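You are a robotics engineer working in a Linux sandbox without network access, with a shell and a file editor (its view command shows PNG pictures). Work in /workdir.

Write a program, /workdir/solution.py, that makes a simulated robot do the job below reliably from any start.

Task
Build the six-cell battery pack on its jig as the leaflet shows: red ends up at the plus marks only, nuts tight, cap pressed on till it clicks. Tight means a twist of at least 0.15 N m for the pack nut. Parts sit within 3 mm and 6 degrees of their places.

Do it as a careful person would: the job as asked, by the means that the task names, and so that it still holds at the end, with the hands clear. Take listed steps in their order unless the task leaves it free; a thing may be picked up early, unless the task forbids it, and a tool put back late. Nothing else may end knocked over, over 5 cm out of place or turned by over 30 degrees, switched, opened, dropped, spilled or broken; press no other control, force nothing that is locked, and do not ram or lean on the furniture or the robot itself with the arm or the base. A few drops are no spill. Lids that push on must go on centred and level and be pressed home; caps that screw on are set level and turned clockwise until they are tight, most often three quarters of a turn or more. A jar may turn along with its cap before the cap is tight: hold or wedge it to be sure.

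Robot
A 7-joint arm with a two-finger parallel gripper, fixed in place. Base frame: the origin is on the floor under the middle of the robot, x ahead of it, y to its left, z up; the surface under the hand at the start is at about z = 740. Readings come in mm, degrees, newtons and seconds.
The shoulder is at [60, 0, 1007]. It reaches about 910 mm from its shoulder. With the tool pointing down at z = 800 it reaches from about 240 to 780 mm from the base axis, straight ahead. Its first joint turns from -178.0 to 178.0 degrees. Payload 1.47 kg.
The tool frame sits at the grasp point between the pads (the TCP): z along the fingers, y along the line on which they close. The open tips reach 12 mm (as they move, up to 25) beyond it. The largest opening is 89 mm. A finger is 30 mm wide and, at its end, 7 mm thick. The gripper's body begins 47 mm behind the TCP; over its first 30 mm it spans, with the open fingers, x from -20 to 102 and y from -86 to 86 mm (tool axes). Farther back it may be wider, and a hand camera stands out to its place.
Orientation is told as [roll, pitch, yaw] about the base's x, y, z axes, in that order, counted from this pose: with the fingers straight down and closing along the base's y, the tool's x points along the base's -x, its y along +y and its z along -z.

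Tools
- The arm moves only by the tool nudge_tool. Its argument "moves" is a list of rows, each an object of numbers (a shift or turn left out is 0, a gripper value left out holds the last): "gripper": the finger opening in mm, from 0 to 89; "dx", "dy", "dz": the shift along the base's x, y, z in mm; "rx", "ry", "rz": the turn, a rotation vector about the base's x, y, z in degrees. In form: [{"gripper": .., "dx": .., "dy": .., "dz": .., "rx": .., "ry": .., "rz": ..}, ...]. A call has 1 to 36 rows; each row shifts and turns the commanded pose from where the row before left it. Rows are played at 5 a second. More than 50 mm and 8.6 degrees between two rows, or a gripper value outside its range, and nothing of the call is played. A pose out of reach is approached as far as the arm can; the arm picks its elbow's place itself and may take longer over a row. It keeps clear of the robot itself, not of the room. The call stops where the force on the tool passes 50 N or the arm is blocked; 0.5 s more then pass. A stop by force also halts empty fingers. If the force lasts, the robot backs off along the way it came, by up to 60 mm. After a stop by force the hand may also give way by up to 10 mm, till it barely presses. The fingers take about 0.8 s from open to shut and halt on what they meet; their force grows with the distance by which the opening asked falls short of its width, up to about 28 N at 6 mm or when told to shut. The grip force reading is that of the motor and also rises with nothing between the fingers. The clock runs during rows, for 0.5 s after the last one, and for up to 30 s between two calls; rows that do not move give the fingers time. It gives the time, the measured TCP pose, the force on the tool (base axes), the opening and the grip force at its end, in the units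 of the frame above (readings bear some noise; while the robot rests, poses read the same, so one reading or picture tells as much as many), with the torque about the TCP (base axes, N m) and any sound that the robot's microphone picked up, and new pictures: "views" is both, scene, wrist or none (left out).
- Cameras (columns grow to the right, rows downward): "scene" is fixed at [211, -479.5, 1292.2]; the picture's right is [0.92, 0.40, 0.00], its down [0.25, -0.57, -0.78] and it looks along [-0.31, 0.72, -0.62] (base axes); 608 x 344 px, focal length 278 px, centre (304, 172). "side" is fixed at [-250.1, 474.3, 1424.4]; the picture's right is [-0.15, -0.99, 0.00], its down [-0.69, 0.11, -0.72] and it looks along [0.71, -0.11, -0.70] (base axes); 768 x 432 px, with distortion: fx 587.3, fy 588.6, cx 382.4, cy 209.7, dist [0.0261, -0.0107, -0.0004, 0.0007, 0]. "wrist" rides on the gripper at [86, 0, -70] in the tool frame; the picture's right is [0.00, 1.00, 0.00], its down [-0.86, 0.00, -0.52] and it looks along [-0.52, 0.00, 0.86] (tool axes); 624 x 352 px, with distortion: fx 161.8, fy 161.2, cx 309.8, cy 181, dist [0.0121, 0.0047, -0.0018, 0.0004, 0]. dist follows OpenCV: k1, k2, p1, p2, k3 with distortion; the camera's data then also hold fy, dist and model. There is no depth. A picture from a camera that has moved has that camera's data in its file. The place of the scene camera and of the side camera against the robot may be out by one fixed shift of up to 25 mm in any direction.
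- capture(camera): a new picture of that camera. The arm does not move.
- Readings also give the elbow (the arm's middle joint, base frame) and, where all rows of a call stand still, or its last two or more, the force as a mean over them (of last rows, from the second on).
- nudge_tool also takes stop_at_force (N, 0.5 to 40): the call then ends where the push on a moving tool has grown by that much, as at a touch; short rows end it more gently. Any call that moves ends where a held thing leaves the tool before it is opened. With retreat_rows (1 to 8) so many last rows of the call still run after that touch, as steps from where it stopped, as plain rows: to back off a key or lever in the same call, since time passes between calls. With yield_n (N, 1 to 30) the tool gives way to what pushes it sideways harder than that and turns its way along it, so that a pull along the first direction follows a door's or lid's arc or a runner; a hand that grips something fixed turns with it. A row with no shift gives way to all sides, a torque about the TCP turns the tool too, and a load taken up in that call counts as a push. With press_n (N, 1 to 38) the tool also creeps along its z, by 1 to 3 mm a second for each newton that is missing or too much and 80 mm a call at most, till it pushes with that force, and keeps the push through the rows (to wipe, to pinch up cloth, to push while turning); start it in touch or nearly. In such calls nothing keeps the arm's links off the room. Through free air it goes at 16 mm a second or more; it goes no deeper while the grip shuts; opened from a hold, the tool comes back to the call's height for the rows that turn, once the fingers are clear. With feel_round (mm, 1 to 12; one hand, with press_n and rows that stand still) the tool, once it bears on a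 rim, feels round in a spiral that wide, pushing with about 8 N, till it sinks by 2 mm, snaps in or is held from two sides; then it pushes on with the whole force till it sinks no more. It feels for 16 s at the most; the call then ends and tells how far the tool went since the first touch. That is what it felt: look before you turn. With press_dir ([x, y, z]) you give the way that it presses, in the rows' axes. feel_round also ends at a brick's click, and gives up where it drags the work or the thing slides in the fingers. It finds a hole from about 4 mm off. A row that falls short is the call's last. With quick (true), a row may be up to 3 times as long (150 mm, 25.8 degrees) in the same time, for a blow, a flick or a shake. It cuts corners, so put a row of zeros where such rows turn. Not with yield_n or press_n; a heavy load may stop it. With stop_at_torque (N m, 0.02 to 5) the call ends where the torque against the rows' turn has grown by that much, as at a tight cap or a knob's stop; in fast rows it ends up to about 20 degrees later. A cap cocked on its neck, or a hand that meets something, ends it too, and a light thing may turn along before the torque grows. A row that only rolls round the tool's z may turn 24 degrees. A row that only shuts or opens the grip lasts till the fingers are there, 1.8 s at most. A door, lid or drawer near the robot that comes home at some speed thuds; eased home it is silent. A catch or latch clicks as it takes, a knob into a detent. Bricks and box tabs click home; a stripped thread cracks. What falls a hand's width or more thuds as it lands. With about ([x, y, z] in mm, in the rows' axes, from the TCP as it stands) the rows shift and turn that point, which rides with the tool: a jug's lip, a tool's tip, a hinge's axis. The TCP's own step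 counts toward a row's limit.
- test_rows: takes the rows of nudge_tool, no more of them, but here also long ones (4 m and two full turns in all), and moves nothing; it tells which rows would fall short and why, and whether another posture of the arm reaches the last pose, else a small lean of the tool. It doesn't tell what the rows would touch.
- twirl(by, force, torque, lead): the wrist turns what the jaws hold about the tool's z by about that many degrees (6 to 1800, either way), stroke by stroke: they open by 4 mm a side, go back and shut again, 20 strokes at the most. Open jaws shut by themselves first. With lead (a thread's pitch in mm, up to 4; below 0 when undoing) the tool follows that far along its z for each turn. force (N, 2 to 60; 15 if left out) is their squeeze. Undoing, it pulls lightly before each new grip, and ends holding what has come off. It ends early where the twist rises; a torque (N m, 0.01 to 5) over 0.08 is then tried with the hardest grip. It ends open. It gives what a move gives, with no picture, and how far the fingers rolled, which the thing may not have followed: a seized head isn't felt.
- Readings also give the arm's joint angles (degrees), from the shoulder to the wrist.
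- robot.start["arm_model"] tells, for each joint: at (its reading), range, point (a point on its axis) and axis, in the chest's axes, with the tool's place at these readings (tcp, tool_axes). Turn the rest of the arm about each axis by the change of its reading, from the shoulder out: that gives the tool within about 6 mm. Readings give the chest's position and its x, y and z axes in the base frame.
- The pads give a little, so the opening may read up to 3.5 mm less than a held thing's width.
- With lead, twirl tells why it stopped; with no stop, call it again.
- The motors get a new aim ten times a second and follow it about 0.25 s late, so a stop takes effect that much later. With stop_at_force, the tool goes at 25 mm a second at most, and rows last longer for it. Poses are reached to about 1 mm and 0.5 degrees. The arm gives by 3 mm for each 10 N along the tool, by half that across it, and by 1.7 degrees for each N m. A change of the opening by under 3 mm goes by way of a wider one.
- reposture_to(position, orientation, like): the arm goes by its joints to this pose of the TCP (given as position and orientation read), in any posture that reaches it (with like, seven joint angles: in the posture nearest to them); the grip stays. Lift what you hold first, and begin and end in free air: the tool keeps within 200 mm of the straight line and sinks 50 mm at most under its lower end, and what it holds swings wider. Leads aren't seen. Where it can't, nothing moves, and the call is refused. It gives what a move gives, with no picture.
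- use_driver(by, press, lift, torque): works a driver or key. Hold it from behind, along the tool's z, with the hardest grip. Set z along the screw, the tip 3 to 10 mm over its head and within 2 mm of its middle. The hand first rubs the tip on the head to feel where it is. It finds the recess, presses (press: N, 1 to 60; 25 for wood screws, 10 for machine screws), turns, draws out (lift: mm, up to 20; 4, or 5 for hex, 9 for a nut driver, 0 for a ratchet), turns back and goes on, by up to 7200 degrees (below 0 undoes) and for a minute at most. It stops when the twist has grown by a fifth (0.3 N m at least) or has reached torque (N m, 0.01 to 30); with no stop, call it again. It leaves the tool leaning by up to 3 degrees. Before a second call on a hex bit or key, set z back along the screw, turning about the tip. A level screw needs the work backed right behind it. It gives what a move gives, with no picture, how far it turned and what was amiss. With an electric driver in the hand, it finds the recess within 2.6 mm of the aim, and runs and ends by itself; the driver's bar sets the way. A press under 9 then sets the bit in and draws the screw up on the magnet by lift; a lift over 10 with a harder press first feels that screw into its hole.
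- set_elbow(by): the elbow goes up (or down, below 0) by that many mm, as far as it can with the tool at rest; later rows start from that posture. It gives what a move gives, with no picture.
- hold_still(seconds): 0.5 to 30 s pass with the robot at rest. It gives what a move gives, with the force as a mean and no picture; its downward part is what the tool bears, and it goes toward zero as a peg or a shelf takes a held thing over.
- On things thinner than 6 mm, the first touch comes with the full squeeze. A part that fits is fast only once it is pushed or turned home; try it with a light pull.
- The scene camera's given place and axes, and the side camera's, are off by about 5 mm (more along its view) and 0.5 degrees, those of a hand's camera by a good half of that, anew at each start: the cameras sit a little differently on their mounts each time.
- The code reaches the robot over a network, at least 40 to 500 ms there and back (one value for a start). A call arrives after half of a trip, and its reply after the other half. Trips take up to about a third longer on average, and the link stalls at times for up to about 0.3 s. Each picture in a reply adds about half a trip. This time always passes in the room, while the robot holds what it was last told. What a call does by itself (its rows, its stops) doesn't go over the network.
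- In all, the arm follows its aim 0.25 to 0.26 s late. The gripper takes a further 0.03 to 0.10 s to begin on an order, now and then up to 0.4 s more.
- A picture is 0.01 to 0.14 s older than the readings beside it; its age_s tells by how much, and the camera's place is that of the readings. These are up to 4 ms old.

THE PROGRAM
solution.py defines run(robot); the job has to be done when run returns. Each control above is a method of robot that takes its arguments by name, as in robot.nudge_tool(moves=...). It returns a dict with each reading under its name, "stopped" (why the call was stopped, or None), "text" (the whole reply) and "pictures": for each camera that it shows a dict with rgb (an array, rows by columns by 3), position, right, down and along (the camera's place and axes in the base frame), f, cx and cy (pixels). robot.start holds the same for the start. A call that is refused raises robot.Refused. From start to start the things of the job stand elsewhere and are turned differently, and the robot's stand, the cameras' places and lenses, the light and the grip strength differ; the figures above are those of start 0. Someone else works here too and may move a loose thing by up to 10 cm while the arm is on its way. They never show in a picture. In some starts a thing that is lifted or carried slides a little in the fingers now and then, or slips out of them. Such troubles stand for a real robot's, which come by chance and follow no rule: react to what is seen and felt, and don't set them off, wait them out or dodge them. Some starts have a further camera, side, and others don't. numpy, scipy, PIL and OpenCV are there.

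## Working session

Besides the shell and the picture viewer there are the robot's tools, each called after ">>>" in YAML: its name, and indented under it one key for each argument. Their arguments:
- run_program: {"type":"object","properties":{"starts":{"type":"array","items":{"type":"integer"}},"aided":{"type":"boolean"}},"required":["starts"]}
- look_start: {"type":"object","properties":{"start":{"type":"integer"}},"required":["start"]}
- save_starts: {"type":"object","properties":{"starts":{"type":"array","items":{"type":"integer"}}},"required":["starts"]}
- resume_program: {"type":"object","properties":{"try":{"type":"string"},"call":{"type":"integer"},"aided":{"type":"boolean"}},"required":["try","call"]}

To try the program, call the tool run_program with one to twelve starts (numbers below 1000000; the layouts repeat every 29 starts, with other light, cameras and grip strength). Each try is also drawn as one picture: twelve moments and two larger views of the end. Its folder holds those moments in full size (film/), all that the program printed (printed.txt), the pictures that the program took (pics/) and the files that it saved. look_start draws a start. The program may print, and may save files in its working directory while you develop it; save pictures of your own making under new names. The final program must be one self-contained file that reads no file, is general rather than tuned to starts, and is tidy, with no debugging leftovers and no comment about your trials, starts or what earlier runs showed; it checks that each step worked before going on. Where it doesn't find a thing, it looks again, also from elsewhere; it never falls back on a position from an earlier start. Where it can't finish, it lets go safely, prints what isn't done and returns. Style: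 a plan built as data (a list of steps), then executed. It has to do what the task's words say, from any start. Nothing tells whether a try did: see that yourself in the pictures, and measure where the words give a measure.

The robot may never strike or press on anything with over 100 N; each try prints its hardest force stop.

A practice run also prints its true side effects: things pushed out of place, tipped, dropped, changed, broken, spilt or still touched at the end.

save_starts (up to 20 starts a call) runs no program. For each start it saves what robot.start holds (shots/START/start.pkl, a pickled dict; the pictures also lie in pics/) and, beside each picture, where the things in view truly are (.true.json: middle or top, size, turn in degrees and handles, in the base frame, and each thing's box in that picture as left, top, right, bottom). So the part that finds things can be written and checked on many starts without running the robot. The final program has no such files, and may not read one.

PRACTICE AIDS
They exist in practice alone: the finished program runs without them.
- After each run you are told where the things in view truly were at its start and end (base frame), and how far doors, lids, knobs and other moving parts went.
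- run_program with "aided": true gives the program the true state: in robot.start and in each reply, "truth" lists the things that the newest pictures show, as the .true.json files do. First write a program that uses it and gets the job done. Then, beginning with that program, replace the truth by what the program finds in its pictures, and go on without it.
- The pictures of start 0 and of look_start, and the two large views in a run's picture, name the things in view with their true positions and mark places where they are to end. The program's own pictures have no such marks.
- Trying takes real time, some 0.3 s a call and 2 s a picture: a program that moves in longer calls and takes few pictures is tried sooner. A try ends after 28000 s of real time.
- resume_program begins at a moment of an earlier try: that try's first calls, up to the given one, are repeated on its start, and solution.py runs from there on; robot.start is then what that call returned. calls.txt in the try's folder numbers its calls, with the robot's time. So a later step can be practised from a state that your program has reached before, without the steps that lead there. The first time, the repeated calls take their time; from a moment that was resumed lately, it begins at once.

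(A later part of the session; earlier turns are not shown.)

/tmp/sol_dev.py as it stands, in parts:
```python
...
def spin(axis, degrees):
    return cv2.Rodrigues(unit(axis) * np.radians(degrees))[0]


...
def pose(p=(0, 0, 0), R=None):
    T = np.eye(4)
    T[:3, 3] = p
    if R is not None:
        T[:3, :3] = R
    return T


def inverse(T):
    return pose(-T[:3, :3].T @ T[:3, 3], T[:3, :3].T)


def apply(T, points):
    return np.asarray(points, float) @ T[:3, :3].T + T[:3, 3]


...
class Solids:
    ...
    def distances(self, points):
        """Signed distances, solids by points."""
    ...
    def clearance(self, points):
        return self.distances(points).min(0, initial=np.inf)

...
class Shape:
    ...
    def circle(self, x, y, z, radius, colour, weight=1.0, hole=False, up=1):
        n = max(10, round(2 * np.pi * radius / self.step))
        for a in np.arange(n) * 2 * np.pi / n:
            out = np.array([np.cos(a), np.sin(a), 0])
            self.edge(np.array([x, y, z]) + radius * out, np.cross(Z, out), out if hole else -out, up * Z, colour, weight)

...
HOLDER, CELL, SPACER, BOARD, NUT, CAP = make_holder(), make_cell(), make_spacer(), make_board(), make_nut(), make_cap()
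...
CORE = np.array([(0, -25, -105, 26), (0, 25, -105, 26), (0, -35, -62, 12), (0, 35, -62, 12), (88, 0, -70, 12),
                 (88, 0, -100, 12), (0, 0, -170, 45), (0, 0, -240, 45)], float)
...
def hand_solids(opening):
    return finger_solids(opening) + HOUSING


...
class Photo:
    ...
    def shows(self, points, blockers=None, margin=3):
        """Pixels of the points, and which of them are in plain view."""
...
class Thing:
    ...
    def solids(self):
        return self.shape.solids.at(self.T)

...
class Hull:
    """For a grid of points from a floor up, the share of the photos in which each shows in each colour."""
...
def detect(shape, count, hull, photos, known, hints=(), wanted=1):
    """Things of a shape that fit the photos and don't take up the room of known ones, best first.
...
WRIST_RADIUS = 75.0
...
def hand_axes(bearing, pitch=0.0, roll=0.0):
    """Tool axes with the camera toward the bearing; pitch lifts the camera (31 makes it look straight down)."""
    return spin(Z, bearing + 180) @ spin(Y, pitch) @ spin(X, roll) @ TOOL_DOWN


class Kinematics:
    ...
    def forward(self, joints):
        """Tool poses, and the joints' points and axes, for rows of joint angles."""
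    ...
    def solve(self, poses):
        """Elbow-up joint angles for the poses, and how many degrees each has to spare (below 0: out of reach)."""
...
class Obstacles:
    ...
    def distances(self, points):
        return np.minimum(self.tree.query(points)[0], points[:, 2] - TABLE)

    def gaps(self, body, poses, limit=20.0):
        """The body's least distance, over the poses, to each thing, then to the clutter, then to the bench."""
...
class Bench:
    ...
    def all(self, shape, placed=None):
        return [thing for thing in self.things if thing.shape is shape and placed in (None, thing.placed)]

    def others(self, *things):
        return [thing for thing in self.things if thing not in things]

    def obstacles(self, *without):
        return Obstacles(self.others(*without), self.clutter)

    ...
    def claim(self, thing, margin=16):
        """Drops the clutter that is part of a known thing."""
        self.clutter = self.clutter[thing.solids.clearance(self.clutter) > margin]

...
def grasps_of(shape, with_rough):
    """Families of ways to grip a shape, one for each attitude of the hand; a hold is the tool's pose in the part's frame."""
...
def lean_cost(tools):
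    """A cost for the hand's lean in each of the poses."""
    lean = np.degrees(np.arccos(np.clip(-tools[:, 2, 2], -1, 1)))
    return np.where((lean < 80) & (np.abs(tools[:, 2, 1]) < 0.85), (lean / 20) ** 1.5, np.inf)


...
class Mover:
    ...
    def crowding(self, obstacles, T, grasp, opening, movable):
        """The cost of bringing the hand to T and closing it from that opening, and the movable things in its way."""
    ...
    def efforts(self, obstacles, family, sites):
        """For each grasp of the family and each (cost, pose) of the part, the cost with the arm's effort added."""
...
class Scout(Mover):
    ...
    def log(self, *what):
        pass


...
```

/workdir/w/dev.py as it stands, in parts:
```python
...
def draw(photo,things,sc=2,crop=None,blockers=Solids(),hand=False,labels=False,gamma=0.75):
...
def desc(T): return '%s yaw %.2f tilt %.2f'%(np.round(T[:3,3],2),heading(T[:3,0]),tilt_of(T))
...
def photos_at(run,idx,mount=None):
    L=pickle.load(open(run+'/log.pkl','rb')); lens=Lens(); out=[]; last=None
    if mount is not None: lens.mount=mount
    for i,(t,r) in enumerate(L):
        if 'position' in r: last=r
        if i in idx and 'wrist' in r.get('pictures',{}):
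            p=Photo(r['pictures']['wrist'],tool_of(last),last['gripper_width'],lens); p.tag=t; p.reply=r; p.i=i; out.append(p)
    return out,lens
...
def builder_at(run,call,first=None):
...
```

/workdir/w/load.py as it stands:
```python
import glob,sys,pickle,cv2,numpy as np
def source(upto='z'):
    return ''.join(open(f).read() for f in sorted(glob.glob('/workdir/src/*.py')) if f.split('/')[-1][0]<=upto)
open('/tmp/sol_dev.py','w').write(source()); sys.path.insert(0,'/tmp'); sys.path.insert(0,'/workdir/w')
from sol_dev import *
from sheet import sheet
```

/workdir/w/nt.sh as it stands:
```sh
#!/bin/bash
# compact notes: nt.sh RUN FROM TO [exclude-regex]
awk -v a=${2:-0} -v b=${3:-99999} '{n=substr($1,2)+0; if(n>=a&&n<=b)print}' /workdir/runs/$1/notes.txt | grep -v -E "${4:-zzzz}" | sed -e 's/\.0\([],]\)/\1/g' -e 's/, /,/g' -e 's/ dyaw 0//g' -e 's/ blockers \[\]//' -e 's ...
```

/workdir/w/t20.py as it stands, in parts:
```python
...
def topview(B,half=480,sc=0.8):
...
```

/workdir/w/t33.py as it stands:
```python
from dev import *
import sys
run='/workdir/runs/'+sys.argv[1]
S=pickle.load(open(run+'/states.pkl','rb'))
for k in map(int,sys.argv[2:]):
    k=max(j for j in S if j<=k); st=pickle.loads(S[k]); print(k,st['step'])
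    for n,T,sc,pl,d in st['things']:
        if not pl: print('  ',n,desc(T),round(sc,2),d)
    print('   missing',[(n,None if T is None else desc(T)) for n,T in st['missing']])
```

```bash
cd /workdir/w; cat > t36.py <<'EOF'
from dev import *
from t20 import topview
import sys,time
B=builder_at('../runs/036_start124',119)
b=B.bench
for t in b.things: t.doubtful=False; b.claim(t)
h=b.all(HOLDER)[0]
ob=b.obstacles()
print('clutter near holder',[(r,(h.solids.clearance(b.clutter)<r).sum()) for r in (20,30,40,50,60,80)])
c=b.clutter[h.solids.clearance(b.clutter)<90]; q=apply(inverse(h.T),c); print(q.min(0),q.max(0))
fam=grasps_of(HOLDER,True)
for f in fam:
    tool=h.T@f[0].hold
    lc=lean_cost(tool[None])[0]
    if not np.isfinite(lc): continue
    e=B.efforts(ob,f,[(0,h.T)])
    j,sp=B.kinematics.solve(tool)
    wr=ob.distances(B.kinematics.forward(j)[2][:,5])-WRIST_RADIUS
    balls=CORE[:,:3]@tool[:3,:3].T+tool[:3,3]
    room=(ob.tree.query(balls)[0]-CORE[:,3])
    cr=min(B.crowding(ob,h.T@g.hold,g,g.opening,[])[0] for g in f)
    print(f[0].point,'z',tool[:3,2].round(2),'x',tool[:3,0].round(2),'eff',e.min().round(1),'spare',sp.round(),'wrist',wr.round(),'room',room.min().round(),room.argmin(),'crowd',round(cr,1), ob.gaps(hand_solids(39),[tool])[-2:].round(1))
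im,px=topview(B); 
P,lens=photos_at('../runs/036_start124',range(54,64),B.arm.lens.mount)
ims=[]
for p in P[:2]:
    i=draw(p,[h],1); pp,seen=p.shows(c)
    for u,v in pp[seen]: cv2.circle(i,(int(u),int(v)),1,(0,0,255),-1)
    ims.append(i)
side=np.vstack(ims); side=np.vstack([side,np.zeros((768-len(side),624,3),np.uint8)])
cv2.imwrite('o.png',np.hstack([im,side]))
EOF
python3 t36.py
```

```text
clutter near holder [(20, np.int64(0)), (30, np.int64(0)), (40, np.int64(0)), (50, np.int64(11)), (60, np.int64(69)), (80, np.int64(268))]
[-166.68798547 -103.68778815   10.67310572] [111.28061866 -55.96261569  67.01472987]
[ 0.  0. 13.] z [-0.68  0.71 -0.21] x [ 0.15 -0.15 -0.98] eff inf spare [-90.] wrist [25.] room 4.0 0 crowd inf [ -5.  -79.3]
[ 0.  0. 13.] z [-0.63  0.66 -0.42] x [ 0.29 -0.3  -0.91] eff inf spare [-90.] wrist [64.] room 6.0 0 crowd inf [ -4.7 -57.4]
[ 0.  0. 13.] z [-0.53  0.56 -0.64] x [ 0.45 -0.46 -0.77] eff inf spare [-90.] wrist [100.] room -1.0 0 crowd inf [  2.4 -27.6]
[ 0.  0. 13.] z [ 0.  0. -1.] x [ 0.69 -0.72 -0.  ] eff inf spare [-90.] wrist [144.] room 1.0 4 crowd 4.7 [20.   5.4]
[ 0.  0. 13.] z [ 0.15 -0.15 -0.98] x [ 0.68 -0.71  0.21] eff inf spare [-90.] wrist [141.] room 19.0 4 crowd 0.4 [20.   2.5]
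[ 0.  0. 13.] z [-0.14  0.15 -0.98] x [ 0.68 -0.71 -0.21] eff inf spare [-90.] wrist [124.] room 8.0 4 crowd inf [20.   2.4]
[ 0.  0. 13.] z [ 0.29 -0.3  -0.91] x [ 0.63 -0.66  0.42] eff inf spare [-90.] wrist [130.] room 26.0 1 crowd 1.2 [20.  -0.2]
[ 0.  0. 13.] z [-0.29  0.31 -0.91] x [ 0.63 -0.65 -0.42] eff inf spare [-90.] wrist [109.] room 17.0 4 crowd inf [20.  -0.2]
[ 0.  0. 13.] z [ 0.45 -0.46 -0.77] x [ 0.53 -0.56  0.64] eff inf spare [-90.] wrist [108.] room 4.0 1 crowd inf [20.  -2.3]
[ 0.  0. 13.] z [-0.44  0.47 -0.77] x [ 0.53 -0.55 -0.64] eff inf spare [-90.] wrist [99.] room 4.0 1 crowd inf [16.4 -6.1]
[ 0.  0. 13.] z [ 0.68 -0.71 -0.21] x [ 0.14 -0.15  0.98] eff inf spare [-90.] wrist [-14.] room -19.0 6 crowd inf [-23.5 -11.1]
[ 0.  0. 13.] z [ 0.63 -0.65 -0.42] x [ 0.29 -0.31  0.91] eff inf spare [-90.] wrist [38.] room -2.0 6 crowd inf [-14.   -3.4]
[ 0.  0. 13.] z [ 0.53 -0.55 -0.64] x [ 0.44 -0.47  0.77] eff inf spare [-90.] wrist [81.] room -1.0 1 crowd inf [19.9 -3.1]
[ 0.  0. 13.] z [-0.68  0.71 -0.21] x [-0.15  0.15  0.98] eff inf spare [-90.] wrist [25.] room 4.0 1 crowd inf [ -5.  -11.3]
[ 0.  0. 13.] z [-0.63  0.66 -0.42] x [-0.29  0.3   0.91] eff inf spare [-90.] wrist [64.] room 6.0 1 crowd inf [-4.7 -3.4]
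[ 0.  0. 13.] z [-0.53  0.56 -0.64] x [-0.45  0.46  0.77] eff inf spare [-90.] wrist [100.] room -1.0 1 crowd inf [ 2.4 -3.1]
[ 0.  0. 13.] z [ 0.  0. -1.] x [-0.69  0.72  0.  ] eff inf spare [-90.] wrist [143.] room 1.0 4 crowd 4.7 [20.   5.4]
[ 0.  0. 13.] z [ 0.15 -0.15 -0.98] x [-0.68  0.71 -0.21] eff inf spare [-90.] wrist [141.] room 8.0 4 crowd inf [20.   2.5]
[ 0.  0. 13.] z [-0.14  0.15 -0.98] x [-0.68  0.71  0.21] eff inf spare [-90.] wrist [124.] room 19.0 4 crowd 0.4 [20.   2.4]
[ 0.  0. 13.] z [ 0.29 -0.3  -0.91] x [-0.63  0.66 -0.42] eff inf spare [-90.] wrist [130.] room 17.0 4 crowd inf [20.  -0.2]
[ 0.  0. 13.] z [-0.29  0.31 -0.91] x [-0.63  0.65  0.42] eff inf spare [-90.] wrist [109.] room 26.0 1 crowd 1.2 [20.  -0.2]
[ 0.  0. 13.] z [ 0.45 -0.46 -0.77] x [-0.53  0.56 -0.64] eff inf spare [-90.] wrist [108.] room 4.0 0 crowd inf [20.  -5.7]
[ 0.  0. 13.] z [-0.44  0.47 -0.77] x [-0.53  0.55  0.64] eff inf spare [-90.] wrist [99.] room 4.0 0 crowd inf [16.4 -2.3]
[ 0.  0. 13.] z [ 0.68 -0.71 -0.21] x [-0.14  0.15 -0.98] eff inf spare [-90.] wrist [-14.] room -19.0 6 crowd inf [-23.5 -79.1]
[ 0.  0. 13.] z [ 0.63 -0.65 -0.42] x [-0.29  0.31 -0.91] eff inf spare [-90.] wrist [38.] room -2.0 6 crowd inf [-14.  -57.1]
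[ 0.  0. 13.] z [ 0.53 -0.55 -0.64] x [-0.44  0.47 -0.77] eff inf spare [-90.] wrist [81.] room -1.0 0 crowd inf [ 19.9 -27.3]
[-24.   0.  13.] z [-0.68  0.71 -0.21] x [ 0.15 -0.15 -0.98] eff inf spare [-90.] wrist [34.] room 9.0 0 crowd inf [ -9.1 -79.4]
[-24.   0.  13.] z [-0.63  0.66 -0.42] x [ 0.29 -0.3  -0.91] eff inf spare [-90.] wrist [68.] room 16.0 3 crowd inf [ -4.7 -57.4]
[-24.   0.  13.] z [-0.53  0.56 -0.64] x [ 0.45 -0.46 -0.77] eff inf spare [-90.] wrist [108.] room 14.0 1 crowd inf [  4.6 -27.6]
[-24.   0.  13.] z [ 0.  0. -1.] x [ 0.69 -0.72 -0.  ] eff inf spare [-90.] wrist [136.] room 19.0 4 crowd 4.7 [20.   5.3]
[-24.   0.  13.] z [ 0.15 -0.15 -0.98] x [ 0.68 -0.71  0.21] eff inf spare [-90.] wrist [145.] room 18.0 4 crowd 0.4 [20.   2.4]
[-24.   0.  13.] z [-0.14  0.15 -0.98] x [ 0.68 -0.71 -0.21] eff inf spare [-90.] wrist [123.] room 32.0 4 crowd inf [20.   2.4]
[-24.   0.  13.] z [ 0.29 -0.3  -0.91] x [ 0.63 -0.66  0.42] eff inf spare [-90.] wrist [130.] room 31.0 4 crowd 0.4 [20.  -0.2]
[-24.   0.  13.] z [-0.29  0.31 -0.91] x [ 0.63 -0.65 -0.42] eff inf spare [-90.] wrist [114.] room 17.0 0 crowd inf [19.9 -0.2]
[-24.   0.  13.] z [ 0.45 -0.46 -0.77] x [ 0.53 -0.56  0.64] eff inf spare [-90.] wrist [114.] room 14.0 1 crowd inf [20.  -2.3]
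[-24.   0.  13.] z [-0.44  0.47 -0.77] x [ 0.53 -0.55 -0.64] eff inf spare [-90.] wrist [111.] room 9.0 1 crowd inf [ 7.3 -6.1]
[-24.   0.  13.] z [ 0.68 -0.71 -0.21] x [ 0.14 -0.15  0.98] eff inf spare [-90.] wrist [-17.] room -29.0 7 crowd inf [ -8.  -11.1]
[-24.   0.  13.] z [ 0.63 -0.65 -0.42] x [ 0.29 -0.31  0.91] eff inf spare [-90.] wrist [24.] room -5.0 1 crowd inf [ 1.3 -3.4]
[-24.   0.  13.] z [ 0.53 -0.55 -0.64] x [ 0.44 -0.47  0.77] eff inf spare [-90.] wrist [86.] room 0.0 1 crowd inf [20.  -3.2]
[-24.   0.  13.] z [-0.68  0.71 -0.21] x [-0.15  0.15  0.98] eff inf spare [-90.] wrist [34.] room 9.0 1 crowd inf [ -9.1 -11.4]
[-24.   0.  13.] z [-0.63  0.66 -0.42] x [-0.29  0.3   0.91] eff inf spare [-90.] wrist [68.] room 16.0 2 crowd inf [-4.7 -3.4]
[-24.   0.  13.] z [-0.53  0.56 -0.64] x [-0.45  0.46  0.77] eff inf spare [-90.] wrist [108.] room 14.0 0 crowd inf [ 4.6 -3.2]
[-24.   0.  13.] z [ 0.  0. -1.] x [-0.69  0.72  0.  ] eff inf spare [-90.] wrist [136.] room 8.0 4 crowd 2.3 [20.   5.3]
[-24.   0.  13.] z [ 0.15 -0.15 -0.98] x [-0.68  0.71 -0.21] eff inf spare [-90.] wrist [145.] room -10.0 4 crowd inf [20.   2.4]
[-24.   0.  13.] z [-0.14  0.15 -0.98] x [-0.68  0.71  0.21] eff inf spare [-90.] wrist [123.] room 33.0 0 crowd 0.4 [20.   2.4]
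[-24.   0.  13.] z [ 0.29 -0.3  -0.91] x [-0.63  0.66 -0.42] eff inf spare [-90.] wrist [130.] room -7.0 4 crowd inf [20.  -0.2]
[-24.   0.  13.] z [-0.29  0.31 -0.91] x [-0.63  0.65  0.42] eff inf spare [-90.] wrist [114.] room 17.0 1 crowd 3.5 [19.9 -0.2]
[-24.   0.  13.] z [ 0.45 -0.46 -0.77] x [-0.53  0.56 -0.64] eff inf spare [-90.] wrist [114.] room -6.0 4 crowd inf [20.  -5.7]
[-24.   0.  13.] z [-0.44  0.47 -0.77] x [-0.53  0.55  0.64] eff inf spare [-90.] wrist [112.] room 9.0 0 crowd inf [ 7.3 -2.4]
[-24.   0.  13.] z [ 0.68 -0.71 -0.21] x [-0.14  0.15 -0.98] eff inf spare [-90.] wrist [-17.] room -29.0 7 crowd inf [ -8.  -79.1]
[-24.   0.  13.] z [ 0.63 -0.65 -0.42] x [-0.29  0.31 -0.91] eff inf spare [-90.] wrist [24.] room -5.0 0 crowd inf [  1.3 -57.1]
[-24.   0.  13.] z [ 0.53 -0.55 -0.64] x [-0.44  0.47 -0.77] eff inf spare [-90.] wrist [86.] room -7.0 4 crowd inf [ 20.  -27.3]
[24.  0. 13.] z [-0.68  0.71 -0.21] x [ 0.15 -0.15 -0.98] eff inf spare [-90.] wrist [20.] room -10.0 1 crowd inf [ -5.  -79.3]
[24.  0. 13.] z [-0.63  0.66 -0.42] x [ 0.29 -0.3  -0.91] eff inf spare [-90.] wrist [63.] room -5.0 0 crowd inf [  0.3 -57.3]
[24.  0. 13.] z [-0.53  0.56 -0.64] x [ 0.45 -0.46 -0.77] eff inf spare [-90.] wrist [86.] room -7.0 4 crowd inf [ 14.2 -27.6]
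[24.  0. 13.] z [ 0.  0. -1.] x [ 0.69 -0.72 -0.  ] eff inf spare [-90.] wrist [148.] room 8.0 4 crowd 2.3 [20.   5.4]
[24.  0. 13.] z [ 0.15 -0.15 -0.98] x [ 0.68 -0.71  0.21] eff inf spare [-90.] wrist [140.] room 33.0 0 crowd 0.4 [20.   2.5]
[24.  0. 13.] z [-0.14  0.15 -0.98] x [ 0.68 -0.71 -0.21] eff inf spare [-90.] wrist [128.] room -10.0 4 crowd inf [20.   2.5]
[24.  0. 13.] z [ 0.29 -0.3  -0.91] x [ 0.63 -0.66  0.42] eff inf spare [-90.] wrist [135.] room 17.0 1 crowd 3.5 [20.  -0.1]
[24.  0. 13.] z [-0.29  0.31 -0.91] x [ 0.63 -0.65 -0.42] eff inf spare [-90.] wrist [108.] room -7.0 4 crowd inf [20.  -0.2]
[24.  0. 13.] z [ 0.45 -0.46 -0.77] x [ 0.53 -0.56  0.64] eff inf spare [-90.] wrist [103.] room 9.0 0 crowd inf [20.  -2.3]
[24.  0. 13.] z [-0.44  0.47 -0.77] x [ 0.53 -0.55 -0.64] eff inf spare [-90.] wrist [90.] room -6.0 4 crowd inf [20. -6.]
[24.  0. 13.] z [ 0.68 -0.71 -0.21] x [ 0.14 -0.15  0.98] eff inf spare [-90.] wrist [3.] room -33.0 6 crowd inf [-23.5 -11. ]
[24.  0. 13.] z [ 0.63 -0.65 -0.42] x [ 0.29 -0.31  0.91] eff inf spare [-90.] wrist [41.] room -16.0 6 crowd inf [-23.6  -3.4]
[24.  0. 13.] z [ 0.53 -0.55 -0.64] x [ 0.44 -0.47  0.77] eff inf spare [-90.] wrist [79.] room 14.0 0 crowd inf [16.2 -3.1]
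[24.  0. 13.] z [-0.68  0.71 -0.21] x [-0.15  0.15  0.98] eff inf spare [-90.] wrist [20.] room -10.0 0 crowd inf [ -5.  -11.3]
[24.  0. 13.] z [-0.63  0.66 -0.42] x [-0.29  0.3   0.91] eff inf spare [-90.] wrist [63.] room -5.0 1 crowd inf [ 0.3 -3.4]
[24.  0. 13.] z [-0.53  0.56 -0.64] x [-0.45  0.46  0.77] eff inf spare [-90.] wrist [86.] room 0.0 1 crowd inf [14.2 -3.1]
[24.  0. 13.] z [ 0.  0. -1.] x [-0.69  0.72  0.  ] eff inf spare [-90.] wrist [148.] room 19.0 4 crowd 4.7 [20.   5.4]
[24.  0. 13.] z [ 0.15 -0.15 -0.98] x [-0.68  0.71 -0.21] eff inf spare [-90.] wrist [140.] room 32.0 4 crowd inf [20.   2.5]
[24.  0. 13.] z [-0.14  0.15 -0.98] x [-0.68  0.71  0.21] eff inf spare [-90.] wrist [129.] room 18.0 4 crowd 0.4 [20.   2.5]
[24.  0. 13.] z [ 0.29 -0.3  -0.91] x [-0.63  0.66 -0.42] eff inf spare [-90.] wrist [135.] room 17.0 0 crowd inf [20.  -0.1]
[24.  0. 13.] z [-0.29  0.31 -0.91] x [-0.63  0.65  0.42] eff inf spare [-90.] wrist [108.] room 31.0 4 crowd 0.4 [20.  -0.2]
[24.  0. 13.] z [ 0.45 -0.46 -0.77] x [-0.53  0.56 -0.64] eff inf spare [-90.] wrist [103.] room 9.0 1 crowd inf [20.  -5.7]
[24.  0. 13.] z [-0.44  0.47 -0.77] x [-0.53  0.55  0.64] eff inf spare [-90.] wrist [90.] room 14.0 0 crowd inf [20.  -2.3]
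[24.  0. 13.] z [ 0.68 -0.71 -0.21] x [-0.14  0.15 -0.98] eff inf spare [-90.] wrist [-10.] room -33.0 6 crowd inf [-23.5 -79. ]
[24.  0. 13.] z [ 0.63 -0.65 -0.42] x [-0.29  0.31 -0.91] eff inf spare [-90.] wrist [41.] room -16.0 6 crowd inf [-23.6 -57.1]
[24.  0. 13.] z [ 0.53 -0.55 -0.64] x [-0.44  0.47 -0.77] eff inf spare [-90.] wrist [79.] room 14.0 1 crowd inf [ 16.2 -27.2]
```

View /workdir/w/o.png

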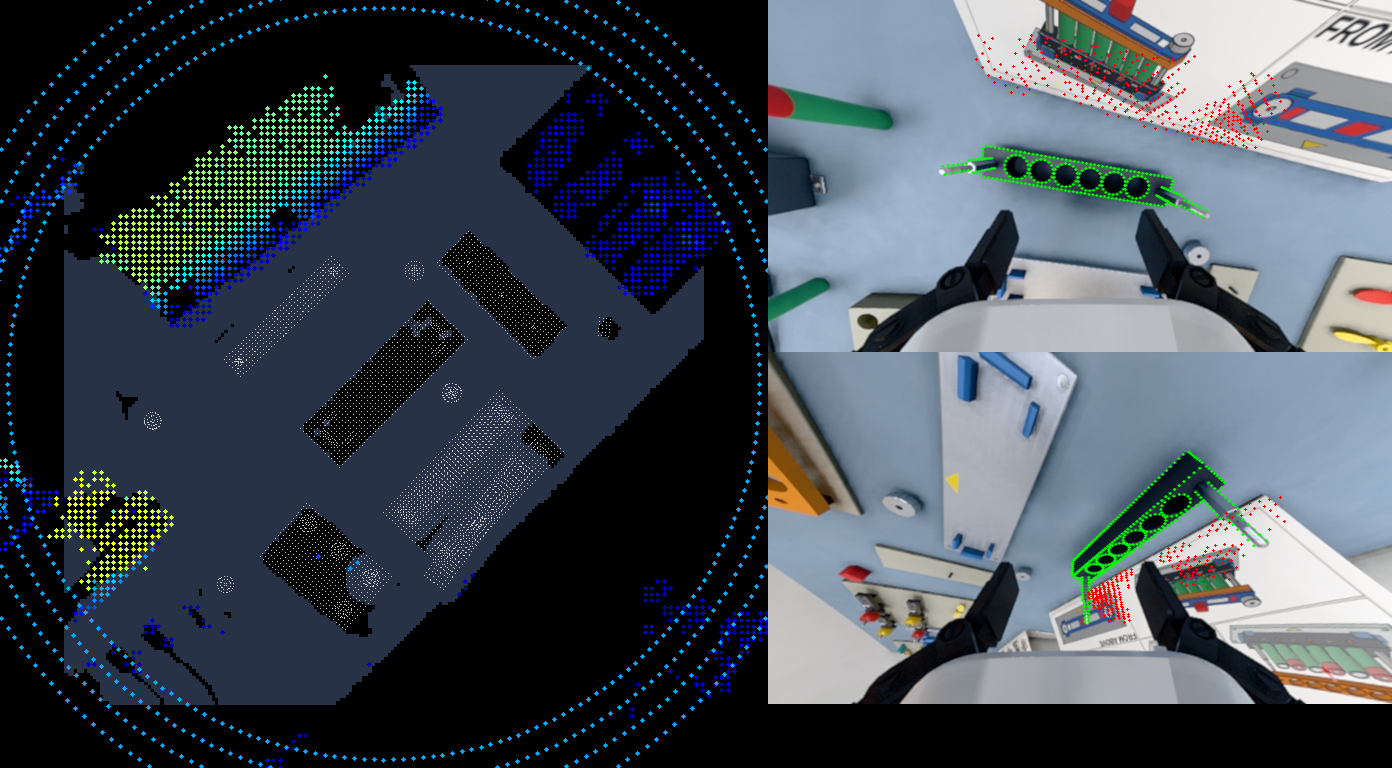

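```bash
cd /workdir/w; cat > t37.py <<'EOF'
from dev import *
import json,glob
B=builder_at('../runs/036_start124',119); K=B.kinematics
print(K.shoulder)
for z in (755,770,800,850):
  for pitch in (0,5,10,15,20):
    rs=np.arange(600,860,2.)
    T=[pose(K.shoulder*(1,1,0)+(r,0,z),hand_axes(90,0,0)) for r in rs]
    T=[pose(t[:3,3],spin(Y,-pitch)@t[:3,:3]) for t in T]
    j,sp=K.solve(T)
    print(z,pitch,'max r spare>0',rs[sp>0].max(),'converged',rs[sp>-90].max(), end=' | ')
  print()
import os
for run in sorted(glob.glob('../runs/03[3-6]_start*')):
    S=pickle.load(open(run+'/states.pkl','rb')); ks=sorted(S); st=pickle.loads(S[ks[1]])
    s0=pickle.load(open(run+'/log.pkl','rb'))[0][1]; sh=Kinematics(s0).shoulder
    r={}
    for n,T,sc,pl,d in st['things']:
        r.setdefault(n,[]).append(np.linalg.norm((T[:3,3]-sh)[:2]))
    print(run[8:],sh.round(),{k:(int(min(v)),int(max(v))) if len(v)>1 else int(v[0]) for k,v in r.items() if k in('jig','holder','spacer','board','cell','nut','cap')})
EOF
python3 t37.py | cut -c1-230
```

```text
[  60.     0.  1007.2]
755 0 max r spare>0 724.0 converged 726.0 | 755 5 max r spare>0 744.0 converged 746.0 | 755 10 max r spare>0 766.0 converged 766.0 | 755 15 max r spare>0 784.0 converged 786.0 | 755 20 max r spare>0 802.0 converged 804.0 | 
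770 0 max r spare>0 724.0 converged 726.0 | 770 5 max r spare>0 744.0 converged 746.0 | 770 10 max r spare>0 766.0 converged 768.0 | 770 15 max r spare>0 784.0 converged 786.0 | 770 20 max r spare>0 802.0 converged 804.0 | 
800 0 max r spare>0 722.0 converged 724.0 | 800 5 max r spare>0 744.0 converged 746.0 | 800 10 max r spare>0 766.0 converged 766.0 | 800 15 max r spare>0 784.0 converged 786.0 | 800 20 max r spare>0 804.0 converged 806.0 | 
850 0 max r spare>0 718.0 converged 720.0 | 850 5 max r spare>0 740.0 converged 742.0 | 850 10 max r spare>0 762.0 converged 764.0 | 850 15 max r spare>0 782.0 converged 784.0 | 850 20 max r spare>0 802.0 converged 804.0 | 
033_start101 [  60.   -0. 1007.] {'jig': 538, 'holder': 635, 'spacer': 437, 'board': 377, 'cell': (477, 752), 'cap': 466, 'nut': (491, 662)}
033_start102 [  60.    0. 1007.] {'jig': 532, 'holder': 602, 'spacer': 428, 'board': 366, 'cell': (362, 611), 'cap': 409, 'nut': (505, 568)}
033_start103 [  60.    0. 1007.] {'jig': 428, 'holder': 526, 'spacer': 328, 'board': 302, 'cell': (321, 553), 'cap': 435, 'nut': (563, 622)}
033_start104 [  60.    0. 1007.] {'jig': 587, 'holder': 695, 'spacer': 491, 'board': 448, 'cell': (406, 700), 'cap': 525, 'nut': (681, 820)}
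033_start105 [  60.    0. 1007.] {'jig': 588, 'holder': 707, 'spacer': 461, 'board': 401, 'cell': (482, 682), 'cap': 507, 'nut': (540, 718)}
033_start34 [  60.    0. 1007.] {'jig': 583, 'holder': 710, 'spacer': 464, 'board': 429, 'cell': (434, 643), 'cap': 597, 'nut': (539, 649)}
033_start5 [  60.    0. 1007.] {'jig': 584, 'holder': 711, 'spacer': 465, 'board': 430, 'cell': (435, 644), 'cap': 597, 'nut': (540, 650)}
033_start9 [  60.   -0. 1007.] {'jig': 370, 'holder': 485, 'spacer': 256, 'board': 186, 'cell': (319, 619), 'cap': 355, 'nut': (420, 461)}
034_start106 [  60.    0. 1007.] {'jig': 369, 'holder': 481, 'spacer': 253, 'board': 147, 'cell': (306, 441), 'cap': 316, 'nut': (352, 419)}
034_start107 [  60.    0. 1007.] {'jig': 585, 'holder': 699, 'spacer': 487, 'board': 449, 'cell': (542, 752), 'cap': 463, 'nut': (600, 716)}
034_start108 [  60.   -0. 1007.] {'jig': 586, 'holder': 679, 'spacer': 479, 'board': 405, 'cell': (442, 625), 'cap': 514, 'nut': (567, 712)}
034_start109 [  60.   -0. 1007.] {'jig': 588, 'holder': 718, 'spacer': 466, 'board': 532, 'cell': (449, 769), 'cap': 449, 'nut': (653, 685)}
034_start110 [  60.    0. 1007.] {'jig': 532, 'holder': 618, 'spacer': 426, 'board': 359, 'cell': (390, 653), 'cap': 548, 'nut': (527, 708)}
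034_start111 [  60.   -0. 1007.] {'jig': 495, 'holder': 606, 'spacer': 377, 'board': 488, 'cell': (409, 610), 'cap': 516, 'nut': (567, 672)}
034_start112 [  60.    0. 1007.] {'jig': 536, 'holder': 656, 'spacer': 417, 'board': 356, 'cell': (387, 669), 'cap': 569, 'nut': (532, 541)}
034_start113 [  60.    0. 1007.] {'jig': 586, 'holder': 694, 'spacer': 468, 'board': 585, 'cell': (433, 667), 'cap': 470, 'nut': (695, 775)}
035_start109 [  60.   -0. 1007.] {'jig': 588, 'holder': 718, 'spacer': 466, 'board': 532, 'cell': (449, 769), 'cap': 449, 'nut': (654, 686)}
035_start111 [  60.   -0. 1007.] {'jig': 495, 'holder': 607, 'spacer': 377, 'board': 488, 'cell': (408, 610), 'cap': 516, 'nut': (567, 671)}
035_start114 [  60.   -0. 1007.] {'jig': 536, 'holder': 660, 'spacer': 433, 'board': 331, 'cell': (478, 676), 'cap': 448, 'nut': (552, 593)}
035_start115 [  60.    0. 1007.] {'jig': 418, 'holder': 557, 'spacer': 325, 'board': 296, 'cell': (353, 513), 'cap': 380, 'nut': (441, 445)}
035_start116 [  60.    0. 1007.] {'jig': 488, 'holder': 580, 'spacer': 357, 'board': 297, 'cell': (473, 662), 'cap': 387, 'nut': (455, 632)}
035_start117 [  60.   -0. 1007.] {'jig': 532, 'holder': 677, 'spacer': 410, 'board': 466, 'cell': (440, 620), 'cap': 438, 'nut': (561, 711)}
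035_start118 [  60.   -0. 1007.] {'jig': 582, 'holder': 722, 'spacer': 477, 'board': 374, 'cell': (465, 626), 'cap': 525, 'nut': (590, 745)}
035_start119 [  60.    0. 1007.] {'jig': 532, 'holder': 686, 'spacer': 428, 'board': 381, 'cell': (450, 680), 'cap': 500, 'nut': (544, 577)}
035_start120 [  60.    0. 1007.] {'jig': 489, 'holder': 606, 'spacer': 354, 'board': 294, 'cell': (387, 617), 'cap': 454, 'nut': (500, 548)}
035_start121 [  60.    0. 1007.] {'jig': 582, 'holder': 710, 'spacer': 464, 'board': 429, 'cell': (434, 642), 'cap': 596, 'nut': (538, 650)}
035_start122 [  60.    0. 1007.] {'jig': 444, 'holder': 543, 'spacer': 338, 'board': 289, 'cell': (300, 614), 'cap': 431, 'nut': (509, 561)}
035_start123 [  60.   -0. 1007.] {'jig': 536, 'holder': 624, 'spacer': 419, 'board': 359, 'cell': (457, 662), 'cap': 525, 'nut': (647, 701)}
036_start124 [  60.    0. 1007.] {'jig': 589, 'holder': 737, 'spacer': 458, 'board': 396, 'cell': (499, 820), 'cap': 468, 'nut': (516, 658)}
036_start125 [  60.    0. 1007.] {'jig': 369, 'holder': 483, 'spacer': 254, 'board': 184, 'cell': (317, 617), 'cap': 354, 'nut': (417, 460)}
036_start126 [  60.   -0. 1007.] {'jig': 397, 'holder': 491, 'spacer': 288, 'board': 182, 'cell': (172, 458), 'cap': 419, 'nut': (387, 502)}
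036_start127 [  60.    0. 1007.] {'jig': 370, 'holder': 509, 'spacer': 253, 'board': 172, 'cell': (288, 460), 'cap': 344, 'nut': (377, 440)}
036_start128 [  60.    0. 1007.] {'jig': 539, 'holder': 658, 'spacer': 452, 'board': 391, 'cell': (452, 672), 'cap': 501, 'nut': (423, 530)}
036_start129 [  60.    0. 1007.] {'jig': 399, 'holder': 481, 'spacer': 299, 'board': 248, 'cell': (194, 480), 'cap': 361, 'nut': (531, 608)}
036_start130 [  60.    0. 1007.] {'jig': 537, 'holder': 634, 'spacer': 436, 'board': 376, 'cell': (476, 751), 'cap': 465, 'nut': (497, 661)}
036_start131 [  60.   -0. 1007.] {'jig': 533, 'holder': 603, 'spacer': 429, 'board': 367, 'cell': (364, 612), 'cap': 410, 'nut': (506, 569)}
036_start132 [  60.   -0. 1007.] {'jig': 430, 'holder': 527, 'spacer': 329, 'board': 303, 'cell': (322, 555), 'cap': 436, 'nut': (563, 623)}
036_start133 [  60.    0. 1007.] {'jig': 587, 'holder': 694, 'spacer': 491, 'board': 447, 'cell': (405, 700), 'cap': 524, 'nut': (681, 819)}
036_start134 [  60.   -0. 1007.] {'jig': 588, 'holder': 708, 'spacer': 462, 'board': 401, 'cell': (483, 683), 'cap': 508, 'nut': (541, 718)}
036_start135 [  60.    0. 1007.] {'jig': 370, 'holder': 481, 'spacer': 254, 'board': 148, 'cell': (306, 441), 'cap': 317, 'nut': (353, 419)}
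```

```bash
cd /workdir/w; grep -n '!!' ../runs/036_start125/notes.txt | head -3; n=$(grep -m1 "can't be gripped" ../runs/036_start125/notes.txt | sed 's/#\([0-9]*\).*/\1/'); ./nt.sh 036_start125 $((n-45)) $((n+12)) | uniq | head -50; python3 t33.py 036_start125 $n
```

```text
76:#217 t449 !! Trying to put on the spacer: a move ended early: stopped in row 1: the held thing left the tool; the commanded pose is now the measured one.
87:#236 t489 !! Trying to put on the spacer: the spacer can't be gripped where it lies.
95:#241 t510 !! Trying to put on the spacer: the spacer can't be gripped where it lies.
#193 t405 gripped w 20.5 F [-0.1,0.1,0.5]
#197 t413 hold 0.58>0.49 d [-0,0,0.6] r [0,0,-0] w 20.5 truth d[0.4 1.1 0.2] tilt 180/180
#197 t413 track [-0.22,0.62,0] 7.55
#201 t420 lower err [0.2,0.5,-0] F [2.7,1.4,-0.4]
#204 t424 sits 0.53 off 0.3 lean 0.0 d[-1.2 -0.5  0.5] tilt 180/180
#204 t424 === put on the spacer
#209 t432 examine spacer at [302,-78,761]: 0.92/0.90 [302,-78,761] d[-1.  -0.1  0.6] dyaw -180 tilt 0/0
#209 t432 move cost 6.8 grasp 1.5 open 48 tilt 0>0 goal [424,-60,810]
#211 t440 standoff 0.95/198
#214 t445 gripped w 29.8 F [0.1,-0.5,-0.4]
#217 t449 !! a move ended early: stopped in row 1: the held thing left the tool
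#222 t459 examine spacer at [302,-79,760]: 0.87/0.97 [275,-79,755] d[-1.4 -0.   0.2] dyaw 179 tilt 16/16
#226 t468 examine spacer at [275,-79,755]: 0.92/0.95 [275,-79,756] d[-1.3 -0.1  0.6] dyaw 180 tilt 16/16
#231 t479 examine board at [237,54,759]: 0.83/1.36 [254,55,759] d[-1.4  0.3  0.3] dyaw -0 tilt 27/26
#236 t489 examine spacer at [275,-79,756]: 0.91/0.95 [275,-79,756] d[-1.5  0.   0.6] dyaw 180 tilt 16/16
#236 t489 move none
#236 t489 !! the spacer can't be gripped where it lies.
#241 t510 examine spacer at [275,-79,756]: 0.92/0.95 [275,-79,756] d[-1.2 -0.1  0.6] dyaw 180 tilt 16/16
#241 t510 move none
#241 t510 !! the spacer can't be gripped where it lies.
#246 t530 examine spacer at [275,-79,756]: 0.91/0.95 [275,-79,756] d[-1.4  0.   0.5] dyaw 180 tilt 16/16
#246 t530 move none
#246 t530 !! the spacer can't be gripped where it lies.
204 put on the spacer
   jig [424.02 -60.17 740.  ] yaw -89.95 tilt 0.00 0.84 False
   spacer [301.87 -78.42 755.66] yaw 94.02 tilt 0.30 0.91 False
   board [236.86  52.65 751.08] yaw 99.85 tilt 6.38 0.79 False
   cell stand [414.13 123.72 740.01] yaw 78.83 tilt 0.00 0.74 False
   parts tray [270.78 -80.34 739.99] yaw 94.07 tilt 0.00 0.62 False
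   nut tray [ 399.12 -241.97  740.  ] yaw 90.10 tilt 0.00 0.78 False
   cap [ 277.73 -279.97  740.09] yaw 0.02 tilt 0.00 0.69 False
   nut [ 421.45 -284.42  740.15] yaw -170.01 tilt 0.00 0.82 False
   nut [ 428.14 -197.34  740.11] yaw -2.75 tilt 0.00 0.83 False
   missing []
```

```bash
cd /workdir/w; cat > t36.py <<'EOF'
from dev import *
from t20 import topview
import sys,time
run='../runs/036_start125'
B=builder_at(run,236)
b=B.bench
h=b.all(SPACER)[0]
P,lens=photos_at(run,range(232,237),B.arm.lens.mount)
found=detect(SPACER,2,Hull(P,(275,-79,755),130,3),P,b.others(h),[]); h.T=found[0].T; print(desc(h.T),h.T[:3,2])
ob=b.obstacles()
fam=grasps_of(SPACER,True)
for f in fam:
    tool=h.T@f[0].hold
    lc=lean_cost(tool[None])[0]
    if not lc<3 or f[0].point[0]!=0: continue
    e=B.efforts(ob,f,[(0,h.T)])
    j,sp=B.kinematics.solve(tool)
    cr=min(B.crowding(ob,h.T@g.hold,g,g.opening,[])[0] for g in f)
    print('z',tool[:3,2].round(2),'x',tool[:3,0].round(2),'eff',e.min().round(1),'spare',sp.round(),j.round()[0],'crowd',round(cr,1), ob.gaps(hand_solids(39),[tool]).round(1)[[2,4,-2,-1]])
cv2.imwrite('o.png',np.hstack([draw(p,[h],2,(h.middle,150)) for p in P[:2]]))
EOF
python3 t36.py
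```

```text
[273.14 -79.06 750.79] yaw 93.54 tilt 16.23 [0.2790045  0.01730822 0.9601338 ]
z [-0.28 -0.02 -0.96] x [ 0.06 -1.    0.  ] eff 2.1 spare [21.] [-16.  -8.   0. 163.  -8.  41.  77.] crowd inf [ 4.5 20.   8.1 -1. ]
z [-0.26 -0.22 -0.94] x [ 0.12 -0.97  0.2 ] eff 3.0 spare [19.] [ -9. -10.   0. 165. -24.  40.  96.] crowd inf [ 4.5 20.   6.1 -3.8]
z [-0.29  0.19 -0.94] x [ 0.   -0.98 -0.2 ] eff 1.7 spare [25.] [-23.  -5.   0. 159.   5.  45.  61.] crowd inf [ 4.5 20.   9.  -3.8]
z [-0.23 -0.44 -0.87] x [ 0.17 -0.9   0.41] eff 3.9 spare [19.] [  0.  -7.   0. 165. -39.  44. 117.] crowd inf [ 4.5 20.   2.8 -6.3]
z [-0.28  0.41 -0.87] x [-0.06 -0.91 -0.41] eff 2.1 spare [31.] [-31.   2.   0. 153.  15.  53.  47.] crowd inf [ 4.5 20.   9.3 -6.3]
z [-0.28 -0.02 -0.96] x [-0.06  1.   -0.  ] eff 2.3 spare [21.] [ -16.   -8.    0.  163.   -8.   41. -103.] crowd inf [ 4.5 20.   8.1 -1. ]
z [-0.26 -0.22 -0.94] x [-0.12  0.97 -0.2 ] eff 2.9 spare [19.] [ -9. -10.   0. 165. -24.  40. -84.] crowd inf [ 4.5 20.   6.1 -3.8]
z [-0.29  0.19 -0.94] x [-0.    0.98  0.2 ] eff 2.1 spare [25.] [ -23.   -5.    0.  159.    5.   45. -119.] crowd inf [ 4.5 20.   9.  -3.8]
z [-0.23 -0.44 -0.87] x [-0.17  0.9  -0.41] eff 3.5 spare [19.] [  0.  -7.   0. 165. -39.  44. -63.] crowd inf [ 4.5 20.   2.8 -6.3]
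z [-0.28  0.41 -0.87] x [0.06 0.91 0.41] eff 4.3 spare [17.] [ -31.    2.    0.  153.   15.   53. -133.] crowd inf [ 4.5 20.   9.3 -6.3]
```

View /workdir/w/o.png

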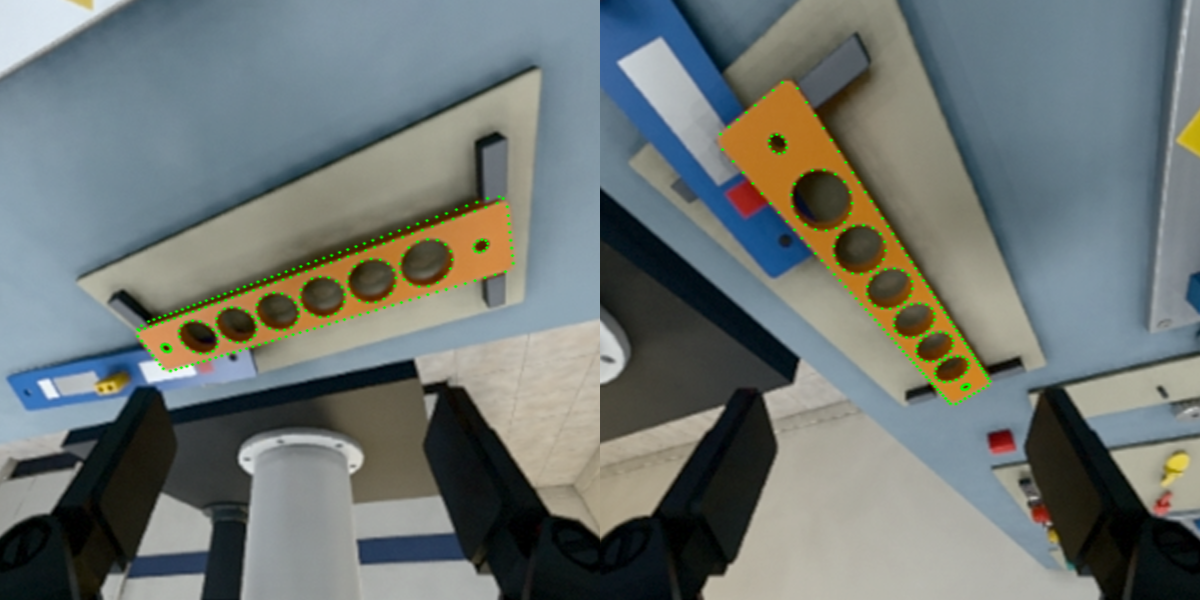

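```bash
cd /workdir/w; grep -n "def sunk" -A6 ../src/*.py | head -12; grep -n "def turned" -A6 ../src/*.py | head; for s in 130 132 134; do echo "== $s"; grep '!!' ../runs/036_start$s/notes.txt | cut -c1-150; done; n=$(grep -m1 "shifted too far" ../runs/036_start130/notes.txt | sed 's/#\([0-9]*\).*/\1/'); ./nt.sh 036_start130 $((n-40)) $((n+70)) | uniq | head -50
```

```text
../src/c_search.py:99:def sunk(thing):
../src/c_search.py-100-    """How far a thing reaches below the bench top."""
../src/c_search.py-101-    return TABLE - apply(thing.T, thing.shape.corners)[:, 2].min()
../src/c_search.py-102-
../src/c_search.py-103-
../src/c_search.py-104-def turned(shape, T, R):
../src/c_search.py-105-    """The pose T, turned by R about the part's middle."""
../src/c_search.py:104:def turned(shape, T, R):
../src/c_search.py-105-    """The pose T, turned by R about the part's middle."""
../src/c_search.py-106-    return pose(apply(T, shape.middle) - R @ T[:3, :3] @ shape.middle, R @ T[:3, :3])
../src/c_search.py-107-
../src/c_search.py-108-
../src/c_search.py-109-def on_bench(thing):
../src/c_search.py-110-    """Lays a thing flat on the bench, and gives the belief that it stays so."""
== 130
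#309 t810 !! Trying to put on the second nut: the nut has shifted too far in the fingers.
#311 t813 !! Freeing the hand: there is no place for the nut.
#312 t813 !! Freeing the hand: there is no place for the nut.
#411 t1208 !! The pack is built.
== 132
#68 t147 !! Trying to put the holder in the jig: a move ended early: stopped in row 19: the held thing left the tool; the commanded pose is now the me
#169 t378 !! Trying to put the holder in the jig: a move ended early: stopped in row 3: the held thing left the tool; the commanded pose is now the me
#425 t878 !! Trying to put on the contact board: a move ended early: stopped in row 2: the held thing left the tool; the commanded pose is now the mea
#559 t1234 !! Trying to put on the second nut: the nut doesn't sit in its place.
#652 t1626 !! The pack is built.
== 134
#43 t98 !! Trying to put the holder in the jig: a move ended early: stopped in row 20: the held thing left the tool; the commanded pose is now the mea
#307 t628 !! Trying to put on the spacer: the spacer didn't come up with the hand.
#503 t1272 !! The pack is built.
#270 t615 gripped w 24.2 F [-0.1,0.9,0]
#274 t623 hold 0.80>0.79 d [0,0,0.3] r [0,-0,-0] w 24.2 truth d[-0.8 -0.8 -0.5] tilt 0/1
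#274 t623 track [-0.08,-0.6,0] 26.8
#278 t630 lower err [0.3,-0.4,-0.2] F [0,1.1,0.9]
#279 t630 track [0.57,-0.35,0] 24.95
#279 t630 on post [-0.09,-0.11,-0.18]
#282 t635 sits 0.72 off 0.8 lean 0.0 d[ 0.2 -0.7 -0.1] tilt 0/0
#282 t635 === run the first nut down
#287 t705 twirl 1090.0 None z 857.0 [[341,404,752],[320,492,834]]
#290 t755 twirl 620.0 None z 855.2 [[341,404,752],[320,493,832]]
#291 t757 === put on the second nut
#299 t780 examine nut at [341,404,751]: 0.62/1.83 [341,404,752] d[-0.4 -0.3  0.1] tilt 90/90
#299 t780 move cost 24.7 grasp 4.0 open 42 tilt 25>65 goal [436,375,829]
#302 t794 standoff 0.60/47
#305 t800 gripped w 23.1 F [-0.7,-0.2,-0.6]
#309 t810 hold 0.45>0.47 d [2.3,-0,1.1] r [0,-0,-0] w 23.1 truth d[ 1.4 -1.4 -1.1] tilt 0/0
#309 t810 track [-0.41,0.47,0] 7.45
#309 t810 !! the nut has shifted too far in the fingers.
#311 t813 hold 0.54>0.40 d [-0.3,0,-0.1] r [-0,-0,0] w 23.1 truth d[ 1.4 -1.7  0. ] tilt 0/0
#311 t813 !! Freeing the hand: there is no place for the nut.
#312 t813 hold 0.56>0.39 d [-0,0,-0] r [-0,-0,0] w 23.1 truth d[ 1.4 -1.7  0. ] tilt 0/0
#312 t813 !! Freeing the hand: there is no place for the nut.
#324 t846 examine nut at [437,374,840]: 0.72/1.79 [435,376,836] d[-0.6 -0.8 -0.1] tilt 0/0
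#324 t846 move cost 2.4 grasp 1.5 open 42 tilt 0>0 goal [436,376,829]
#326 t853 standoff 0.71/63
#329 t859 gripped w 23.2 F [-0.5,0.9,0.5]
#333 t864 hold 0.75>0.75 d [-0,0,0] r [0,0,0] w 23.2 truth d[-1.2 -1.   0.5] tilt 0/2
#333 t864 track [-0.25,0.33,0] 23.36
#337 t871 lower err [0.7,-0,0.3] F [-0.8,0.5,0.7]
#338 t871 track [-0.14,-0.1,0] 20.66
#338 t871 on post [0.41,-0.51,0.32]
#341 t876 sits 0.64 off 0.8 lean 0.0 d[ 0.1 -1.2 -0.1] tilt 0/0
#341 t876 === tighten the second nut
#346 t943 twirl 1060.0 None z 856.6 [[437,377,834],[321,493,832]]
#349 t1014 twirl 1080.0 None z 854.1 [[436,376,831],[320,492,832]]
#352 t1040 twirl 134.0 the twist at the wrist rose to the torque asked for z 854.4 [[436,376,831],[321,493,832]]
#358 t1052 sits 0.72 off 0.6 lean 1.4 d[-0.4 -0.5 -0. ] tilt 1/0
#358 t1052 === tighten the first nut
#363 t1099 twirl 397.0 it turns too hard,or the strokes slip,at about 0.21 N m z 854.6 [[436,376,831],[321,493,831]]
#369 t1110 sits 0.77 off 1.1 lean 0.5 d[-0.7 -0.8  0.2] tilt 1/0
#369 t1110 === make sure that the second nut is still tight
#374 t1131 twirl 2.0 the twist at the wrist rose to the torque asked for z 853.6 [[436,377,831],[320,493,831]]
```

```bash
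cd /workdir/w; ./nt.sh 036_start132 520 600 | uniq | head -34; echo; ./nt.sh 036_start134 295 325 | uniq | head -20
```

```text
#522 t1068 sits 0.68 off 0.2 lean 0.0 d[ 0.6  0.5 -0.1] tilt 0/0
#522 t1068 === run the first nut down
#527 t1136 twirl 1050.0 None z 856.7 [[503,-348,746],[475,-27,834]]
#530 t1184 twirl 660.0 None z 854.6 [[503,-348,746],[475,-27,832]]
#531 t1186 === put on the second nut
#537 t1199 examine nut at [503,-348,747]: 0.71/2.40 [503,-348,747] d[0.4 0.5 0.6] tilt 0/0
#537 t1199 move cost 2.1 grasp 0.5 open 42 tilt 0>0 goal [476,-192,829]
#539 t1207 standoff 0.80/63
#542 t1212 gripped w 23.4 F [-0.5,-1.5,0.7]
#546 t1218 hold 0.75>0.74 d [0,-0.1,0.2] r [-0,-0,0] w 23.4 truth d[-0.9  0.5 -0.8] tilt 0/1
#546 t1218 track [-0.38,0.87,0] 19.98
#550 t1223 lower err [-0.2,0.8,1.5] F [-2.8,1,-3.7]
#551 t1223 track [0.41,0.46,0] 12.55
#551 t1223 on post [-0.86,0.67,1.51]
#554 t1227 sits 0.18 off 1.2 lean 0.0 d[-6.9 -1.9 -0.1] tilt 0/60
#559 t1234 sits 0.24 off 1.3 lean 3.2 d[-6.3 -2.2 -0. ] tilt 3/60
#559 t1234 !! the nut doesn't sit in its place.
#565 t1246 examine nut at [476,-191,836]: 0.65/1.40 [482,-190,837] d[0.3 0.1 0.7] tilt 60/60
#565 t1246 move cost 11.6 grasp 2.3 open 42 tilt 35>25 goal [476,-190,829]
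#567 t1266 standoff 0.63/51
#570 t1271 gripped w 24.2 F [-0.3,0,-0.5]
#574 t1277 hold 0.74>0.68 d [1,-0,-2.2] r [-0,0,-0] w 24.2 truth d[0.1 0.7 3.7] tilt 0/5
#574 t1277 track [-0.52,-0.49,0] 17.02
#578 t1282 lower err [0.2,0.3,3.8] F [1.5,-0.2,0.9]
#580 t1301 lower err [0.8,0,0.2] F [0,0.7,-1.5]
#581 t1301 track [0.23,-0.12,0] 17.06
#581 t1301 on post [-0.05,-0.78,0.17]
#584 t1304 sits 0.85 off 1.1 lean 0.0 d[ 0.5  0.1 -0.1] tilt 0/0
#584 t1304 === tighten the second nut
#589 t1374 twirl 1050.0 None z 857.2 [[475,-192,834],[475,-28,832]]
#592 t1444 twirl 1090.0 None z 854.5 [[475,-192,831],[475,-28,832]]
#595 t1472 twirl 140.0 the twist at the wrist rose to the torque asked for z 853.4 [[475,-192,831],[475,-28,832]]

#296 t606 sits 0.47 off 0.9 lean 0.0 d[ 1.  -0.2  0.5] tilt 180/180
#296 t606 === put on the spacer
#301 t614 examine spacer at [331,375,761]: 0.88/0.97 [331,375,761] d[0.8 0.2 0.7] dyaw -180 tilt 0/0
#301 t614 move cost 3.5 grasp 1.5 open 48 tilt 0>0 goal [415,470,810]
#303 t621 standoff 0.89/198
#306 t626 gripped w 29.8 F [-0.1,0.3,0]
#307 t628 !! the spacer didn't come up with the hand.
#312 t637 examine spacer at [331,376,759]: 0.90/0.95 [331,375,761] d[0.9 0.6 0.7] dyaw -180 tilt 0/0
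#317 t647 examine board at [285,333,764]: 0.88/1.65 [285,333,764] d[1.  0.4 1. ] tilt 0/0
```

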